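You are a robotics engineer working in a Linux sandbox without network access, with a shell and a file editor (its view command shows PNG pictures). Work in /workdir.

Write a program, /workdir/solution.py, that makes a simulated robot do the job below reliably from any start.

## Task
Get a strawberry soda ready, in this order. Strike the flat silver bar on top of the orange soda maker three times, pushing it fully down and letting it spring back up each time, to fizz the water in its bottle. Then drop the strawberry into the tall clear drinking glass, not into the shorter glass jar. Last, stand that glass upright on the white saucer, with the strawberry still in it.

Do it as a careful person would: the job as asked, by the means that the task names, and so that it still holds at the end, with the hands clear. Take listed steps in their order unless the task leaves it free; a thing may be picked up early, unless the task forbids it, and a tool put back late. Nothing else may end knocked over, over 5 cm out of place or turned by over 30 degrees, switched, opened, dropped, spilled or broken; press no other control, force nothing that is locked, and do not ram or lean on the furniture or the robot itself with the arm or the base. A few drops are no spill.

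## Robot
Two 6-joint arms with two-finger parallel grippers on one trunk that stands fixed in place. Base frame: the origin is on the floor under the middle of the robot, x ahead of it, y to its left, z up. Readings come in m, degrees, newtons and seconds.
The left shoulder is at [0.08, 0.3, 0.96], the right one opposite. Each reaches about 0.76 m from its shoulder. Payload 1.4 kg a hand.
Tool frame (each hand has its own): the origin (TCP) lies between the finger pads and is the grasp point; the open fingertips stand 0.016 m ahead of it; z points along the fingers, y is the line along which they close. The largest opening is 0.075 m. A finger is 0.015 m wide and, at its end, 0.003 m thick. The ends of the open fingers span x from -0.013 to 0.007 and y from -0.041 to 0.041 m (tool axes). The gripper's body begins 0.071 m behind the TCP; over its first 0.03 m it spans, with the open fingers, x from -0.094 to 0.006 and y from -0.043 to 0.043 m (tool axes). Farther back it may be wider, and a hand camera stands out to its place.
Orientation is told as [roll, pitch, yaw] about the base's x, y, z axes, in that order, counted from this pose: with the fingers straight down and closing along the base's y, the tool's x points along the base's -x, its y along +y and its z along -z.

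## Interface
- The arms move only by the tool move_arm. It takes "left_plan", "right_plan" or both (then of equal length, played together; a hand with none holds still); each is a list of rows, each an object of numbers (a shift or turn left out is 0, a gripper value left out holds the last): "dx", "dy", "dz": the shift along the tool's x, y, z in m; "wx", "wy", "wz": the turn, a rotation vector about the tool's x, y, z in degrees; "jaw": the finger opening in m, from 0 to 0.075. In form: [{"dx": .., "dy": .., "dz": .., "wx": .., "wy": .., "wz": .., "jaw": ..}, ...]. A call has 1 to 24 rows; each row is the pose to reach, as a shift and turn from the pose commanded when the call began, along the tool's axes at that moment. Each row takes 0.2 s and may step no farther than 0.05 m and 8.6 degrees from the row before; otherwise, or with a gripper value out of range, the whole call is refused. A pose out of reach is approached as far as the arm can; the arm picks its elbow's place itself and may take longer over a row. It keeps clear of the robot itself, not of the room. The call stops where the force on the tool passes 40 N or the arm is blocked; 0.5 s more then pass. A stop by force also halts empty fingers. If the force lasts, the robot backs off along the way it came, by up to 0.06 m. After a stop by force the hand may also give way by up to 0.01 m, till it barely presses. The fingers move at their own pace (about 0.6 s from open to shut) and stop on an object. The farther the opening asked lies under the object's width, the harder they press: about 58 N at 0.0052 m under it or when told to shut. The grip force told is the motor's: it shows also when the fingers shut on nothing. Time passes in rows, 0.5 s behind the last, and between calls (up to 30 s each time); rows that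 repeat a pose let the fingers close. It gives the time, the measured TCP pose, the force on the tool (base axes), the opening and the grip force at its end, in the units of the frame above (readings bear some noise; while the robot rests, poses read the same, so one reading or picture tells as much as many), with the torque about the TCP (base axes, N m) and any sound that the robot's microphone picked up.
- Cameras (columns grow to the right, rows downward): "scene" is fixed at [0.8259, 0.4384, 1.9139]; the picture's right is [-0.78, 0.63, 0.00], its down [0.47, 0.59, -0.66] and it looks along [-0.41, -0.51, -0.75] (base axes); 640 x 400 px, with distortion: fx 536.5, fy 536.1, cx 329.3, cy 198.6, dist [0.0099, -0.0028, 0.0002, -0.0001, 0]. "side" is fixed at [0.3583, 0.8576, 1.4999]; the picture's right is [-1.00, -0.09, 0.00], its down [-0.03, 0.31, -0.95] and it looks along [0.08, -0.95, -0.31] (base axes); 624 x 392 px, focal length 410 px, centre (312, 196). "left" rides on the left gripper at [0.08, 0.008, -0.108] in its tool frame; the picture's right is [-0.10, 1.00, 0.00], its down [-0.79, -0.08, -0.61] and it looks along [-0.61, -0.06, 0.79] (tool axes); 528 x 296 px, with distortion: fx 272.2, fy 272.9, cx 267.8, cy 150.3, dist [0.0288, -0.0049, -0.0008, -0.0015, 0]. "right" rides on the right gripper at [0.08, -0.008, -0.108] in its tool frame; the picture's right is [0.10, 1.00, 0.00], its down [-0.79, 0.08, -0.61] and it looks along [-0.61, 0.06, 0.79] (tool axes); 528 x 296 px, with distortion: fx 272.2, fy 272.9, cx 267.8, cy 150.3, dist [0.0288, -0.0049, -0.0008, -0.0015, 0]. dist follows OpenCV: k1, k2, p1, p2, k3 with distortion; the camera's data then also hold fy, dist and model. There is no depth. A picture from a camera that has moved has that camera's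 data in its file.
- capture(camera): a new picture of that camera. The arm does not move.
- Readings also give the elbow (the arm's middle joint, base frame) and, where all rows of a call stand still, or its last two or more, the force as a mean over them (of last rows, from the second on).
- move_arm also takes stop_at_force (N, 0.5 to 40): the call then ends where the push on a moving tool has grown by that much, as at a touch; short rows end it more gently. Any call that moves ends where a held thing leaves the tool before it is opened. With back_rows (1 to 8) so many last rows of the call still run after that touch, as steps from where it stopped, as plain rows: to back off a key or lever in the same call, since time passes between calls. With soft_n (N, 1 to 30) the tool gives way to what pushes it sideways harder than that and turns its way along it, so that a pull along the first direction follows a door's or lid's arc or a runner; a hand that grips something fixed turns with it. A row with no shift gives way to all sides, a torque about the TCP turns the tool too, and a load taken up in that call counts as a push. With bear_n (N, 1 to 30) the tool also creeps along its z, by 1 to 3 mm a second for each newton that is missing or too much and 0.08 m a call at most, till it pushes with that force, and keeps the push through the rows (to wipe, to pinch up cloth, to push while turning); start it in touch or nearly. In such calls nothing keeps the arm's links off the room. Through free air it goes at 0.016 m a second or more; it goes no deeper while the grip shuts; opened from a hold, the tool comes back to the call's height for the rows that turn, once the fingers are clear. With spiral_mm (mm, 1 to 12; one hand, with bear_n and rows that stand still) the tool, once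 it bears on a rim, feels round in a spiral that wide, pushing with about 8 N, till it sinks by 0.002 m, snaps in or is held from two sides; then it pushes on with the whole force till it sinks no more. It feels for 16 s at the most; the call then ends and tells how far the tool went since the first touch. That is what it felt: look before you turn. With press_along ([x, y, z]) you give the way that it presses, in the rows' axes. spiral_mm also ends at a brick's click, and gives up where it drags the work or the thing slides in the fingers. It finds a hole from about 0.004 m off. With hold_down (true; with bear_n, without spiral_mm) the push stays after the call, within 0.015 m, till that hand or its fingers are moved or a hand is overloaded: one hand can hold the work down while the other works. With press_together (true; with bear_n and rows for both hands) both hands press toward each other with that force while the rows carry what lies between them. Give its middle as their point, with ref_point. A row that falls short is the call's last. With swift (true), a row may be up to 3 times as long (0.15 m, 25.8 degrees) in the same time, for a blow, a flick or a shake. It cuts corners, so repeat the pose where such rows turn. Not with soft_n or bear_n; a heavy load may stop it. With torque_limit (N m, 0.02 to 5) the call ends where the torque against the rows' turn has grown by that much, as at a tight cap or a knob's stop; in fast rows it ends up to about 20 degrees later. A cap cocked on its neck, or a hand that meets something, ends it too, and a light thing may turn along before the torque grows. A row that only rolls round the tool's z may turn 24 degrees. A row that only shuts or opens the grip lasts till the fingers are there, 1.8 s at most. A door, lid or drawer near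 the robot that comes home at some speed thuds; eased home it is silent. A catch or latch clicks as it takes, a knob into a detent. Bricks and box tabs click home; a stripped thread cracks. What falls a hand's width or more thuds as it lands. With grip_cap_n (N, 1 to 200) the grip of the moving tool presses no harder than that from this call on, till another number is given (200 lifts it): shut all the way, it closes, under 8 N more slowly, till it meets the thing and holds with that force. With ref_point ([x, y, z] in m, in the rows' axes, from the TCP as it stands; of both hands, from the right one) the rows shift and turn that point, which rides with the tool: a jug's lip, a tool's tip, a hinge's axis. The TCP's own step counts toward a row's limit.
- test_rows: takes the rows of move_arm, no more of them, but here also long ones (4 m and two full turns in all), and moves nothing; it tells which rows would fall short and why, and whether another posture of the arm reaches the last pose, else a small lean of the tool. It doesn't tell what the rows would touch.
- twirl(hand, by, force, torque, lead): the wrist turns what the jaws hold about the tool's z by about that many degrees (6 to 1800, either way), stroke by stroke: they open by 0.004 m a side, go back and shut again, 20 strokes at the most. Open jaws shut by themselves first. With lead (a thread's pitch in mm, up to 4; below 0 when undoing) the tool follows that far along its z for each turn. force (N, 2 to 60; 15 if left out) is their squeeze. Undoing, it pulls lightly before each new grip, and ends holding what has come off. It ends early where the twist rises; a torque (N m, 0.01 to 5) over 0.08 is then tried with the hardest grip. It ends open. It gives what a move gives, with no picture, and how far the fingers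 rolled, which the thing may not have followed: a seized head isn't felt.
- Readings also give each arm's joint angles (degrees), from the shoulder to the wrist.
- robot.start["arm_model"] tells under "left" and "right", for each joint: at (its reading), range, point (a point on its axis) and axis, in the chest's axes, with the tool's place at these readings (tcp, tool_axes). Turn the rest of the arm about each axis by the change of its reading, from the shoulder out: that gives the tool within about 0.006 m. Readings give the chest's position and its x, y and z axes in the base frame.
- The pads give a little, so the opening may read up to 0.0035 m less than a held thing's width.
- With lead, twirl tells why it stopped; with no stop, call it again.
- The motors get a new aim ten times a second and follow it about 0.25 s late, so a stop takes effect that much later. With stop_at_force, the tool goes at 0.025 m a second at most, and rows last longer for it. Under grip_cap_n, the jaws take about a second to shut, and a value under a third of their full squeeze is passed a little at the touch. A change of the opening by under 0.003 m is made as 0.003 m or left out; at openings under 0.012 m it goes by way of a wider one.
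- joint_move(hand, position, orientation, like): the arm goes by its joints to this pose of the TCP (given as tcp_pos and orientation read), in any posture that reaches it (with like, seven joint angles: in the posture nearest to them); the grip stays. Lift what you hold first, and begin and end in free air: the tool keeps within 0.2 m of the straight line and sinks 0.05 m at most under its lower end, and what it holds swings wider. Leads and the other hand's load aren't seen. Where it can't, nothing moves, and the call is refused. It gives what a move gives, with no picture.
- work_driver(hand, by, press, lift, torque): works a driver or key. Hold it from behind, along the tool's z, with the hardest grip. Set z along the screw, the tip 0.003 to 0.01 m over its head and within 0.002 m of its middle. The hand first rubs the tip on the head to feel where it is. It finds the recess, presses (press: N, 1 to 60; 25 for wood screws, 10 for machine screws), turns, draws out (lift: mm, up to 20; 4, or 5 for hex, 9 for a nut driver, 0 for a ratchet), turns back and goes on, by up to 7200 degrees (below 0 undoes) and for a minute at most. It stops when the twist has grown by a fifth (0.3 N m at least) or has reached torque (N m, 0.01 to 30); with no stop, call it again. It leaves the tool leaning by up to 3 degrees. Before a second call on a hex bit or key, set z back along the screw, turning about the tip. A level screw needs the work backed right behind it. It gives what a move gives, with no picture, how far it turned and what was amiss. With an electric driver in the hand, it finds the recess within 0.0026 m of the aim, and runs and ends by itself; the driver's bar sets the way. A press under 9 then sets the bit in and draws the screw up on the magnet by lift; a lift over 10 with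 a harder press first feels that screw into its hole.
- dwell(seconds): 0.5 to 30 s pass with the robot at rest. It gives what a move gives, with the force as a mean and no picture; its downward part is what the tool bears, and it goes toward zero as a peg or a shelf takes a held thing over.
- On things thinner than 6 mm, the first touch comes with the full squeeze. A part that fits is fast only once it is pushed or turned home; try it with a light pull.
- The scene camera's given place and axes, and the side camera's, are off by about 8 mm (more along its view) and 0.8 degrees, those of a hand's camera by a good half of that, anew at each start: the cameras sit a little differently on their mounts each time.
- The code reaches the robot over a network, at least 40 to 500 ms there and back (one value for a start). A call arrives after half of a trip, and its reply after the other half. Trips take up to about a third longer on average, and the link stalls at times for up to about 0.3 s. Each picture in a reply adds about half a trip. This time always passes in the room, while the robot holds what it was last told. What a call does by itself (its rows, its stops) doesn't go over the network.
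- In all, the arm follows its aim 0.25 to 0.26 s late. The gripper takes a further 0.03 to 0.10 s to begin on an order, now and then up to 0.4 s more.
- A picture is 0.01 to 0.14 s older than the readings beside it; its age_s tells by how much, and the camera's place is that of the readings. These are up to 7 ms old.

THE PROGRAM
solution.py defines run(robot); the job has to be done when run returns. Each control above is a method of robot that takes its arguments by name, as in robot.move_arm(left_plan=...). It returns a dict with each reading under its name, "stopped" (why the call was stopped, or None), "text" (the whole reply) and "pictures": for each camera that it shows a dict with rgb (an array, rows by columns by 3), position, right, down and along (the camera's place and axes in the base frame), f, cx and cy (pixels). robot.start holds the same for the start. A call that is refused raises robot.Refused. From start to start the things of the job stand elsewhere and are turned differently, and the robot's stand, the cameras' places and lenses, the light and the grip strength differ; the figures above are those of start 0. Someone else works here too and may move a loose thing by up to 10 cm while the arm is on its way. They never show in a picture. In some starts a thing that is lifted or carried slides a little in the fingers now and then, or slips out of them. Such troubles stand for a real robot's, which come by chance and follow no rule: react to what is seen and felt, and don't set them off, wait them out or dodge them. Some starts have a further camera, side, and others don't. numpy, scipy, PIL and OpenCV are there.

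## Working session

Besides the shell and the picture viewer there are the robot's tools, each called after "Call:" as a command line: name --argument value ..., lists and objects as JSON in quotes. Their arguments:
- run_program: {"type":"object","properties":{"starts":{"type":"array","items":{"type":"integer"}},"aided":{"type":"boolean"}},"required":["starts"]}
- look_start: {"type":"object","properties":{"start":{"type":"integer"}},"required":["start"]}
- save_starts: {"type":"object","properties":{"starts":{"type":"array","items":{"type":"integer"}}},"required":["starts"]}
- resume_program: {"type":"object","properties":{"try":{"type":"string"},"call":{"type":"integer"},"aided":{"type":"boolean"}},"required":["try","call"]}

Start 0 reads:
time_s: 0.0
left_tcp_pos: [0.3057, 0.2978, 0.8849]
left_orientation: [-0.3, -0.1, -0.5]
left_force: [-0.2, 0.2, 0.2]
left_wrist_torque: [0.03, -0.03, -0.02]
left_finger_gap: 0.075
left_grasp_force: 0.0
left_joint angles: [0.3, 7.9, 0.0, 118.3, 53.8, 89.7, -0.2]
left_elbow: [0.1162, 0.2999, 1.221]
right_tcp_pos: [0.3067, -0.2974, 0.8843]
right_orientation: [0.6, -0.2, 0.5]
right_force: [-0.7, 0.0, 0.3]
right_wrist_torque: [-0.03, 0.0, -0.03]
right_finger_gap: 0.075
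right_grasp_force: 0.1
right_joint angles: [0.3, 8.0, 0.0, 118.3, 53.5, 89.4, -0.2]
right_elbow: [0.1169, -0.2999, 1.2211]
chest position: [0.0, -0.0001, 0.96]
chest axes: [[1.0, 0.0, 0.0], [0.0, 1.0, 0.0], [0.0, 0.0, 1.0]]
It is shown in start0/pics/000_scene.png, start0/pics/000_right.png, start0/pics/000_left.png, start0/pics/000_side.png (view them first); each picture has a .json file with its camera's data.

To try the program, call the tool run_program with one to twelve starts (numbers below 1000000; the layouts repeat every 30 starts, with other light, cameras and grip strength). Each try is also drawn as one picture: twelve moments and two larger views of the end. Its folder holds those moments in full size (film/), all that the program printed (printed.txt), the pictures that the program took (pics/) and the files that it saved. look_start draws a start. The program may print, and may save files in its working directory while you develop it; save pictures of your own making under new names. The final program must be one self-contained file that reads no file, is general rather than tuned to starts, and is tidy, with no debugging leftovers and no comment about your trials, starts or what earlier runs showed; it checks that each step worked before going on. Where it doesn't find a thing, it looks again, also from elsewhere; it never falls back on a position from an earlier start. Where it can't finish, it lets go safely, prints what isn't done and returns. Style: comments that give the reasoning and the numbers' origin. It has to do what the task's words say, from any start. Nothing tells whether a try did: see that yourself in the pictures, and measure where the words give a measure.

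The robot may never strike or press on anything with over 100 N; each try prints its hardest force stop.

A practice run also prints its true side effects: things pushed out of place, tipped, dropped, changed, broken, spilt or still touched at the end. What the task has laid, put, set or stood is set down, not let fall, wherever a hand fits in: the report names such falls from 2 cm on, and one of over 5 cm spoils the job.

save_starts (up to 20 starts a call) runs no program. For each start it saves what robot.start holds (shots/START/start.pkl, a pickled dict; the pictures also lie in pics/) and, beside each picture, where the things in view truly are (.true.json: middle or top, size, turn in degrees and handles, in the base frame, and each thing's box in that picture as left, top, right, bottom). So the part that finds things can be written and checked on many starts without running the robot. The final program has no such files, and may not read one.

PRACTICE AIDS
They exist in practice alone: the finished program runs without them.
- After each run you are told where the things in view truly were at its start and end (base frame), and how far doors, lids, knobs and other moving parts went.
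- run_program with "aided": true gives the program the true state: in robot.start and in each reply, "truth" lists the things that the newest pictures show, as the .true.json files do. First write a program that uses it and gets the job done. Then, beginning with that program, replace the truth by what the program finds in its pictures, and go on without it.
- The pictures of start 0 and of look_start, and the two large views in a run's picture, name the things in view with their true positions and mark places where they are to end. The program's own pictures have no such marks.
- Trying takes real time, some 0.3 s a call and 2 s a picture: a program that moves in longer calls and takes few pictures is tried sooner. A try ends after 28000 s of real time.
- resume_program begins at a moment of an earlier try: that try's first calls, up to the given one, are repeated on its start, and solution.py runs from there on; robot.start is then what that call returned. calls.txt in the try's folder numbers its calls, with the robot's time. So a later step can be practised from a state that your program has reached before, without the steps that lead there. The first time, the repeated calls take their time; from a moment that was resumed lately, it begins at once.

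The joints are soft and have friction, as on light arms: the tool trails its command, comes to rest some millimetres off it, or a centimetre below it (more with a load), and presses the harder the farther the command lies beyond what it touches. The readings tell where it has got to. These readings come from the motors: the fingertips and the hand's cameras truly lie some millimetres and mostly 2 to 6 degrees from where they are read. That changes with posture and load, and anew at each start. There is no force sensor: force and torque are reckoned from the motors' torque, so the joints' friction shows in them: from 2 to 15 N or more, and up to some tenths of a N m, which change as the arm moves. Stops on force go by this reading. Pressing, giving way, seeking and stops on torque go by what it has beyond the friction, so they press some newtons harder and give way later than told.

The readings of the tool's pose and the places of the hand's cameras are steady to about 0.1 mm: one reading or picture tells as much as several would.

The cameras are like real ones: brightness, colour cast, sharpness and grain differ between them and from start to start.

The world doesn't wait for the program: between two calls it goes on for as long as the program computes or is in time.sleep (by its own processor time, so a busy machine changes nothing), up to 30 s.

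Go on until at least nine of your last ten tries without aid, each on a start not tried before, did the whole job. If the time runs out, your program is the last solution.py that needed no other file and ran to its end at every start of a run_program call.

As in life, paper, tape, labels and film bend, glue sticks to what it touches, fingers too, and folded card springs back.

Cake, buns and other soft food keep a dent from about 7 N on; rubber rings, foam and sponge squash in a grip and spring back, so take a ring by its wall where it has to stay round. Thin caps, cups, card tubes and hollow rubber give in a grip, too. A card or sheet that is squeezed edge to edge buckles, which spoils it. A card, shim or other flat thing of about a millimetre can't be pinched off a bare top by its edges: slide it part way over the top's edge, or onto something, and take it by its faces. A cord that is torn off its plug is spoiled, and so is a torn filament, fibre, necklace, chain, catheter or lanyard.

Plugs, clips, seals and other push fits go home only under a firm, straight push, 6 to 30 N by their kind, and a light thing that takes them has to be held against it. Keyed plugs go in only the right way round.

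```bash
cd /workdir && ls -laR . | head -50 && cat start0/pics/*.json && nproc && free -g && python3 -c "import sys, cv2, scipy, numpy; print(sys.version, cv2.__version__, scipy.__version__, numpy.__version__)"
```

```text
.:
total 16
drwxr-xr-x  4 agent agent 4096 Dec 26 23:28 .
drwxr-xr-x 22 root  root  4096 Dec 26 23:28 ..
drwxr-xr-x  2 agent agent 4096 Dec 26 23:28 pics
drwxr-xr-x  3 agent agent 4096 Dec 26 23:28 start0

./pics:
total 8
drwxr-xr-x 2 agent agent 4096 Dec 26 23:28 .
drwxr-xr-x 4 agent agent 4096 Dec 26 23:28 ..

./start0:
total 12
drwxr-xr-x 3 agent agent 4096 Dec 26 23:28 .
drwxr-xr-x 4 agent agent 4096 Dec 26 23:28 ..
drwxr-xr-x 2 agent agent 4096 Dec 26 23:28 pics

./start0/pics:
total 1268
drwxr-xr-x 2 agent agent   4096 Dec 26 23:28 .
drwxr-xr-x 3 agent agent   4096 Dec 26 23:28 ..
-rw-r--r-- 1 agent agent    280 Jan  1  1970 000_left.json
-rw-r--r-- 1 agent agent 218521 Jan  1  1970 000_left.png
-rw-r--r-- 1 agent agent    277 Jan  1  1970 000_right.json
-rw-r--r-- 1 agent agent 208313 Jan  1  1970 000_right.png
-rw-r--r-- 1 agent agent    276 Jan  1  1970 000_scene.json
-rw-r--r-- 1 agent agent 427238 Jan  1  1970 000_scene.png
-rw-r--r-- 1 agent agent    195 Jan  1  1970 000_side.json
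-rw-r--r-- 1 agent agent 413090 Jan  1  1970 000_side.png
{"position": [0.2257, 0.3071, 0.9924], "right": [0.1081, 0.9942, -0.0055], "down": [0.7857, -0.0821, 0.6132], "along": [0.6091, -0.0707, -0.7899], "f": 272.2, "cx": 267.8, "cy": 150.3, "fy": 272.9, "dist": [0.0288, -0.0049, -0.0008, -0.0015, 0], "model": "radial", "age_s": 0.039}{"position": [0.226, -0.3071, 0.9907], "right": [-0.1056, 0.9944, 0.0094], "down": [0.7845, 0.0775, 0.6153], "along": [0.6112, 0.0723, -0.7882], "f": 272.2, "cx": 267.8, "cy": 150.3, "fy": 272.9, "dist": [0.0288, -0.0049, -0.0008, -0.0015, 0], "model": "radial", "age_s": 0.03}{"position": [0.8259, 0.4384, 1.9139], "right": [-0.7784, 0.6278, 0.0], "down": [0.4728, 0.5862, -0.6579], "along": [-0.413, -0.5121, -0.7531], "f": 536.5, "cx": 329.3, "cy": 198.6, "fy": 536.1, "dist": [0.0099, -0.0028, 0.0002, -0.0001, 0], "model": "radial", "age_s": 0.077}{"position": [0.3583, 0.8576, 1.4999], "right": [-0.996, -0.089, 0.0], "down": [-0.0276, 0.3086, -0.9508], "along": [0.0846, -0.947, -0.3099], "f": 410.0, "cx": 312.0, "cy": 196.0, "age_s": 0.07}2
               total        used        free      shared  buff/cache   available
Mem:               3           0           3           0           0           3
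Swap:              0           0           0
3.13.15 (main, Aug  5 2026, 12:25:43) [GCC 15.3.0] 4.12.0 1.16.1 2.3.5
```

View /workdir/start0/pics/000_scene.png

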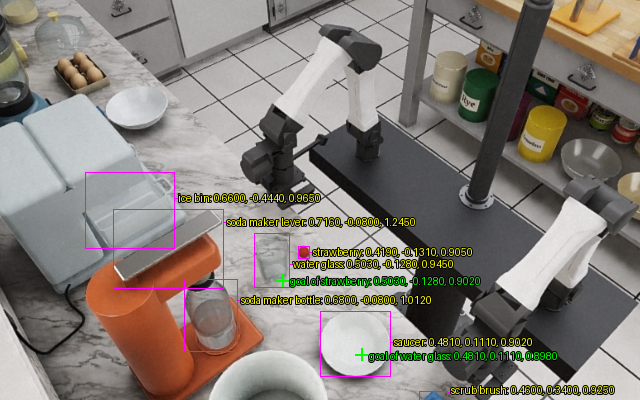

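View /workdir/start0/pics/000_right.png

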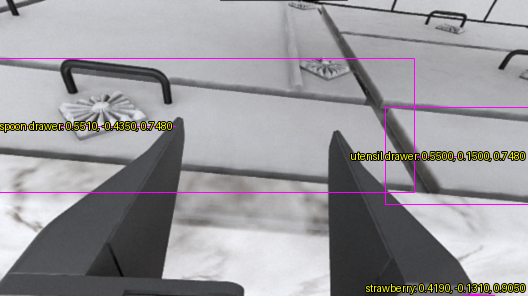

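View /workdir/start0/pics/000_left.png

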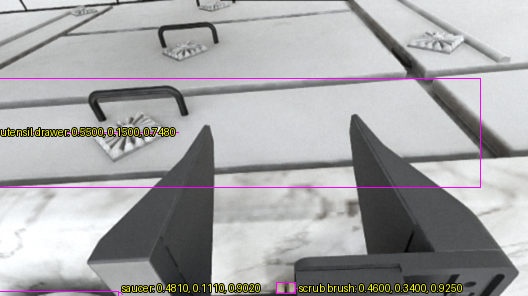

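View /workdir/start0/pics/000_side.png

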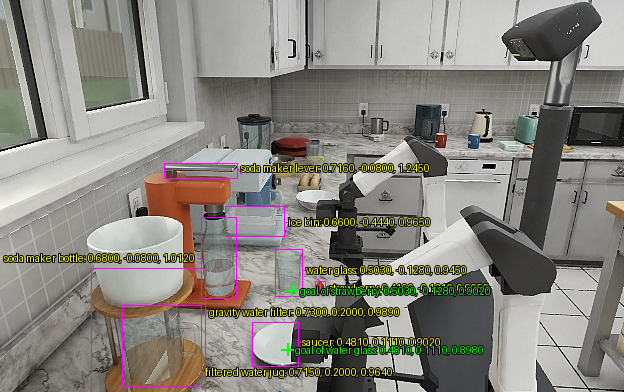

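Call:
save_starts --starts '[0,1,2,3,4,5,6,7,8,9,10,11,12,13,14,15,16,17,18,19]'

```text
shots/0: start.pkl, pics/000_scene.true.json, pics/000_right.true.json, pics/000_left.true.json, pics/000_side.true.json
shots/1: start.pkl, pics/000_scene.true.json, pics/000_right.true.json, pics/000_left.true.json, pics/000_side.true.json
shots/2: start.pkl, pics/000_scene.true.json, pics/000_right.true.json, pics/000_left.true.json, pics/000_side.true.json
shots/3: start.pkl, pics/000_scene.true.json, pics/000_right.true.json, pics/000_left.true.json, pics/000_side.true.json
shots/4: start.pkl, pics/000_scene.true.json, pics/000_right.true.json, pics/000_left.true.json, pics/000_side.true.json
shots/5: start.pkl, pics/000_scene.true.json, pics/000_right.true.json, pics/000_left.true.json, pics/000_side.true.json
shots/6: start.pkl, pics/000_scene.true.json, pics/000_right.true.json, pics/000_left.true.json, pics/000_side.true.json
shots/7: start.pkl, pics/000_scene.true.json, pics/000_right.true.json, pics/000_left.true.json, pics/000_side.true.json
shots/8: start.pkl, pics/000_scene.true.json, pics/000_right.true.json, pics/000_left.true.json, pics/000_side.true.json
shots/9: start.pkl, pics/000_scene.true.json, pics/000_right.true.json, pics/000_left.true.json, pics/000_side.true.json
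shots/10: start.pkl, pics/000_scene.true.json, pics/000_right.true.json, pics/000_left.true.json, pics/000_side.true.json
shots/11: start.pkl, pics/000_scene.true.json, pics/000_right.true.json, pics/000_left.true.json, pics/000_side.true.json
shots/12: start.pkl, pics/000_scene.true.json, pics/000_right.true.json, pics/000_left.true.json, pics/000_side.true.json
shots/13: start.pkl, pics/000_scene.true.json, pics/000_right.true.json, pics/000_left.true.json, pics/000_side.true.json
shots/14: start.pkl, pics/000_scene.true.json, pics/000_right.true.json, pics/000_left.true.json, pics/000_side.true.json
shots/15: start.pkl, pics/000_scene.true.json, pics/000_right.true.json, pics/000_left.true.json, pics/000_side.true.json
shots/16: start.pkl, pics/000_scene.true.json, pics/000_right.true.json, pics/000_left.true.json, pics/000_side.true.json
shots/17: start.pkl, pics/000_scene.true.json, pics/000_right.true.json, pics/000_left.true.json, pics/000_side.true.json
shots/18: start.pkl, pics/000_scene.true.json, pics/000_right.true.json, pics/000_left.true.json, pics/000_side.true.json
shots/19: start.pkl, pics/000_scene.true.json, pics/000_right.true.json, pics/000_left.true.json, pics/000_side.true.json
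```

Call:
save_starts --starts '[20,21,22,23,24,25,26,27,28,29,30,31,32,33,34,35,36,37,38,39]'

```text
shots/20: start.pkl, pics/000_scene.true.json, pics/000_right.true.json, pics/000_left.true.json, pics/000_side.true.json
shots/21: start.pkl, pics/000_scene.true.json, pics/000_right.true.json, pics/000_left.true.json, pics/000_side.true.json
shots/22: start.pkl, pics/000_scene.true.json, pics/000_right.true.json, pics/000_left.true.json, pics/000_side.true.json
shots/23: start.pkl, pics/000_scene.true.json, pics/000_right.true.json, pics/000_left.true.json, pics/000_side.true.json
shots/24: start.pkl, pics/000_scene.true.json, pics/000_right.true.json, pics/000_left.true.json, pics/000_side.true.json
shots/25: start.pkl, pics/000_scene.true.json, pics/000_right.true.json, pics/000_left.true.json, pics/000_side.true.json
shots/26: start.pkl, pics/000_scene.true.json, pics/000_right.true.json, pics/000_left.true.json, pics/000_side.true.json
shots/27: start.pkl, pics/000_scene.true.json, pics/000_right.true.json, pics/000_left.true.json, pics/000_side.true.json
shots/28: start.pkl, pics/000_scene.true.json, pics/000_right.true.json, pics/000_left.true.json, pics/000_side.true.json
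shots/29: start.pkl, pics/000_scene.true.json, pics/000_right.true.json, pics/000_left.true.json, pics/000_side.true.json
shots/30: start.pkl, pics/000_scene.true.json, pics/000_right.true.json, pics/000_left.true.json, pics/000_side.true.json
shots/31: start.pkl, pics/000_scene.true.json, pics/000_right.true.json, pics/000_left.true.json, pics/000_side.true.json
shots/32: start.pkl, pics/000_scene.true.json, pics/000_right.true.json, pics/000_left.true.json, pics/000_side.true.json
shots/33: start.pkl, pics/000_scene.true.json, pics/000_right.true.json, pics/000_left.true.json, pics/000_side.true.json
shots/34: start.pkl, pics/000_scene.true.json, pics/000_right.true.json, pics/000_left.true.json, pics/000_side.true.json
shots/35: start.pkl, pics/000_scene.true.json, pics/000_right.true.json, pics/000_left.true.json, pics/000_side.true.json
shots/36: start.pkl, pics/000_scene.true.json, pics/000_right.true.json, pics/000_left.true.json, pics/000_side.true.json
shots/37: start.pkl, pics/000_scene.true.json, pics/000_right.true.json, pics/000_left.true.json, pics/000_side.true.json
shots/38: start.pkl, pics/000_scene.true.json, pics/000_right.true.json, pics/000_left.true.json, pics/000_side.true.json
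shots/39: start.pkl, pics/000_scene.true.json, pics/000_right.true.json, pics/000_left.true.json, pics/000_side.true.json
```

```bash
cd /workdir && ls shots/0 shots/0/pics && cat shots/0/pics/000_scene.true.json && python3 -c "
import pickle,numpy as np
s=pickle.load(open('shots/0/start.pkl','rb'))
for k,v in s.items():
    if k=='pictures':
        for c,p in v.items(): print(c,{kk:(vv.shape if hasattr(vv,'shape') and kk=='rgb' else vv) for kk,vv in p.items()})
    else: print(k,':',v)
"
```

```text
shots/0:
pics
start.pkl

shots/0/pics:
000_left.json
000_left.png
000_left.true.json
000_right.json
000_right.png
000_right.true.json
000_scene.json
000_scene.png
000_scene.true.json
000_side.json
000_side.png
000_side.true.json
{"time_s": 0.0, "things": [{"name": "soda maker lever", "centre": [0.716, -0.08, 1.245], "handles": [[0.64, -0.08, 1.252]], "moves": "turns", "axis": [0.0, -1.0, 0.0], "pivot": [0.78, -0.08, 1.235], "now": -0.0, "shut_open": [0.0, 8.0], "box": [113, 209, 223, 288]}, {"name": "strawberry", "centre": [0.419, -0.131, 0.905], "size": [0.027, 0.027, 0.031], "yaw": -74.0, "tilt": 0, "foot_top_z": [0.89, 0.921], "box": [298, 246, 309, 258]}, {"name": "water glass", "centre": [0.503, -0.128, 0.945], "size": [0.072, 0.072, 0.11], "yaw": 41.0, "tilt": 0, "foot_top_z": [0.89, 1.0], "box": [254, 233, 289, 287]}, {"name": "saucer", "centre": [0.481, 0.111, 0.902], "size": [0.14, 0.14, 0.023], "yaw": -14.0, "tilt": 0, "foot_top_z": [0.89, 0.913], "box": [320, 311, 390, 376]}, {"name": "scrub brush", "centre": [0.46, 0.34, 0.925], "size": [0.12, 0.048, 0.071], "yaw": 90.0, "tilt": 0, "foot_top_z": [0.89, 0.961], "handles": [[0.46, 0.34, 0.954]], "box": [419, 391, 447, 404]}, {"name": "spoon drawer", "centre": [0.551, -0.435, 0.748], "handles": [[0.339, -0.435, 0.742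]], "moves": "slides", "axis": [-1.0, 0.0, 0.0], "now": 0.0, "shut_open": [0.0, 0.359]}, {"name": "utensil drawer", "centre": [0.55, 0.15, 0.748], "handles": [[0.339, 0.15, 0.742]], "moves": "slides", "axis": [-1.0, 0.0, 0.0], "now": 0.0, "shut_open": [0.0, 0.359]}, {"name": "ice bin", "centre": [0.66, -0.444, 0.965], "size": [0.1, 0.189, 0.07], "yaw": -90.0, "tilt": 0, "foot_top_z": [0.93, 1.0], "handles": [[0.57, -0.444, 0.98]], "box": [85, 172, 174, 248]}, {"name": "filtered water jug", "centre": [0.715, 0.2, 0.964], "size": [0.116, 0.166, 0.125], "yaw": -90.0, "tilt": 0, "foot_top_z": [0.902, 1.027], "handles": [[0.638, 0.2, 0.971]]}, {"name": "gravity water filter", "centre": [0.73, 0.2, 0.989], "size": [0.19, 0.19, 0.198], "yaw": -90.0, "tilt": 0, "foot_top_z": [0.89, 1.088]}, {"name": "soda maker bottle", "centre": [0.68, -0.08, 1.012], "size": [0.08, 0.08, 0.205], "yaw": -90.0, "tilt": 0, "foot_top_z": [0.91, 1.115], "box": [184, 279, 237, 351]}]}stopped : None
text : time_s: 0.0
left_tcp_pos: [0.3057, 0.2978, 0.8849]
left_orientation: [-0.3, -0.1, -0.5]
left_force: [-0.2, 0.2, 0.2]
left_wrist_torque: [0.03, -0.03, -0.02]
left_finger_gap: 0.075
left_grasp_force: 0.0
left_joint angles: [0.3, 7.9, 0.0, 118.3, 53.8, 89.7, -0.2]
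left_elbow: [0.1162, 0.2999, 1.221]
right_tcp_pos: [0.3067, -0.2974, 0.8843]
right_orientation: [0.6, -0.2, 0.5]
right_force: [-0.7, 0.0, 0.3]
right_wrist_torque: [-0.03, 0.0, -0.03]
right_finger_gap: 0.075
right_grasp_force: 0.1
right_joint angles: [0.3, 8.0, 0.0, 118.3, 53.5, 89.4, -0.2]
right_elbow: [0.1169, -0.2999, 1.2211]
chest position: [0.0, -0.0001, 0.96]
chest axes: [[1.0, 0.0, 0.0], [0.0, 1.0, 0.0], [0.0, 0.0, 1.0]]
time_s : 0.0
left_tcp_pos : [0.3057, 0.2978, 0.8849]
left_orientation : [-0.3, -0.1, -0.5]
left_force : [-0.2, 0.2, 0.2]
left_wrist_torque : [0.03, -0.03, -0.02]
left_finger_gap : 0.075
left_grasp_force : 0.0
left_joint angles : [0.3, 7.9, 0.0, 118.3, 53.8, 89.7, -0.2]
left_elbow : [0.1162, 0.2999, 1.221]
right_tcp_pos : [0.3067, -0.2974, 0.8843]
right_orientation : [0.6, -0.2, 0.5]
right_force : [-0.7, 0.0, 0.3]
right_wrist_torque : [-0.03, 0.0, -0.03]
right_finger_gap : 0.075
right_grasp_force : 0.1
right_joint angles : [0.3, 8.0, 0.0, 118.3, 53.5, 89.4, -0.2]
right_elbow : [0.1169, -0.2999, 1.2211]
chest position : [0.0, -0.0001, 0.96]
chest axes : [[1.0, 0.0, 0.0], [0.0, 1.0, 0.0], [0.0, 0.0, 1.0]]
scene {'position': array([0.8259, 0.4384, 1.9139]), 'right': array([-0.7784,  0.6278,  0.    ]), 'down': array([ 0.4728,  0.5862, -0.6579]), 'along': array([-0.413 , -0.5121, -0.7531]), 'f': 536.5, 'cx': 329.3, 'cy': 198.6, 'fy': 536.1, 'dist': array([ 0.0099, -0.0028,  0.0002, -0.0001,  0.    ]), 'model': 'radial', 'age_s': 0.077, 'rgb': (400, 640, 3)}
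right {'position': array([ 0.226 , -0.3071,  0.9907]), 'right': array([-0.1056,  0.9944,  0.0094]), 'down': array([0.7845, 0.0775, 0.6153]), 'along': array([ 0.6112,  0.0723, -0.7882]), 'f': 272.2, 'cx': 267.8, 'cy': 150.3, 'fy': 272.9, 'dist': array([ 0.0288, -0.0049, -0.0008, -0.0015,  0.    ]), 'model': 'radial', 'age_s': 0.03, 'rgb': (296, 528, 3)}
left {'position': array([0.2257, 0.3071, 0.9924]), 'right': array([ 0.1081,  0.9942, -0.0055]), 'down': array([ 0.7857, -0.0821,  0.6132]), 'along': array([ 0.6091, -0.0707, -0.7899]), 'f': 272.2, 'cx': 267.8, 'cy': 150.3, 'fy': 272.9, 'dist': array([ 0.0288, -0.0049, -0.0008, -0.0015,  0.    ]), 'model': 'radial', 'age_s': 0.039, 'rgb': (296, 528, 3)}
side {'position': array([0.3583, 0.8576, 1.4999]), 'right': array([-0.996, -0.089,  0.   ]), 'down': array([-0.0276,  0.3086, -0.9508]), 'along': array([ 0.0846, -0.947 , -0.3099]), 'f': 410.0, 'cx': 312.0, 'cy': 196.0, 'age_s': 0.07, 'rgb': (392, 624, 3)}
arm_model : {'left': {'at': [0.34, 7.89, 0.0, 118.29, 53.75, 89.67, -0.2], 'range': [[-148.0, 173.0], [-88.0, 118.0], [0.0, 0.0], [2.0, 175.0], [-88.0, 88.0], [2.0, 178.0], [-118.0, 118.0]], 'point': [[0.06, 0.3, -0.0409], [0.08, 0.2999, 0.0], [0.08, 0.2999, 0.0], [0.1163, 0.2996, 0.2615], [0.3494, 0.2983, 0.1653], [0.389, 0.2981, 0.0913], [0.3495, 0.2981, 0.056]], 'axis': [[0.0, 0.0, -1.0], [0.0059, 1.0, 0.0], [0.0, 0.0, 0.0], [0.0059, 1.0, 0.0], [0.0059, 1.0, 0.0], [1.0, -0.0059, 0.0012], [-0.0011, 0.0058, 1.0]], 'slides': [False, False, False, False, False, False, False], 'tcp': [0.3057, 0.2978, -0.0751], 'tool_axes': [[-1.0, 0.0094, -0.0012], [0.0094, 0.9999, -0.0057], [0.0011, -0.0058, -1.0]]}, 'right': {'at': [0.28, 7.99, 0.0, 118.32, 53.5, 89.45, -0.25], 'range': [[-148.0, 173.0], [-88.0, 118.0], [0.0, 0.0], [2.0, 175.0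], [-88.0, 88.0], [2.0, 178.0], [-118.0, 118.0]], 'point': [[0.06, -0.3, -0.0409], [0.08, -0.2999, 0.0], [0.08, -0.2999, 0.0], [0.1167, -0.2997, 0.2614], [0.3497, -0.2986, 0.1647], [0.3894, -0.2984, 0.0909], [0.35, -0.2983, 0.0554]], 'axis': [[0.0, 0.0, 1.0], [-0.0048, 1.0, 0.0], [0.0, 0.0, 0.0], [-0.0048, 1.0, 0.0], [-0.0048, 1.0, 0.0], [-1.0, -0.0048, -0.0034], [0.0034, 0.0097, -0.9999]], 'slides': [False, False, False, False, False, False, False], 'tcp': [0.3065, -0.2974, -0.0757], 'tool_axes': [[-1.0, -0.0092, -0.0035], [-0.0092, 0.9999, 0.0096], [0.0034, 0.0097, -0.9999]]}}
```

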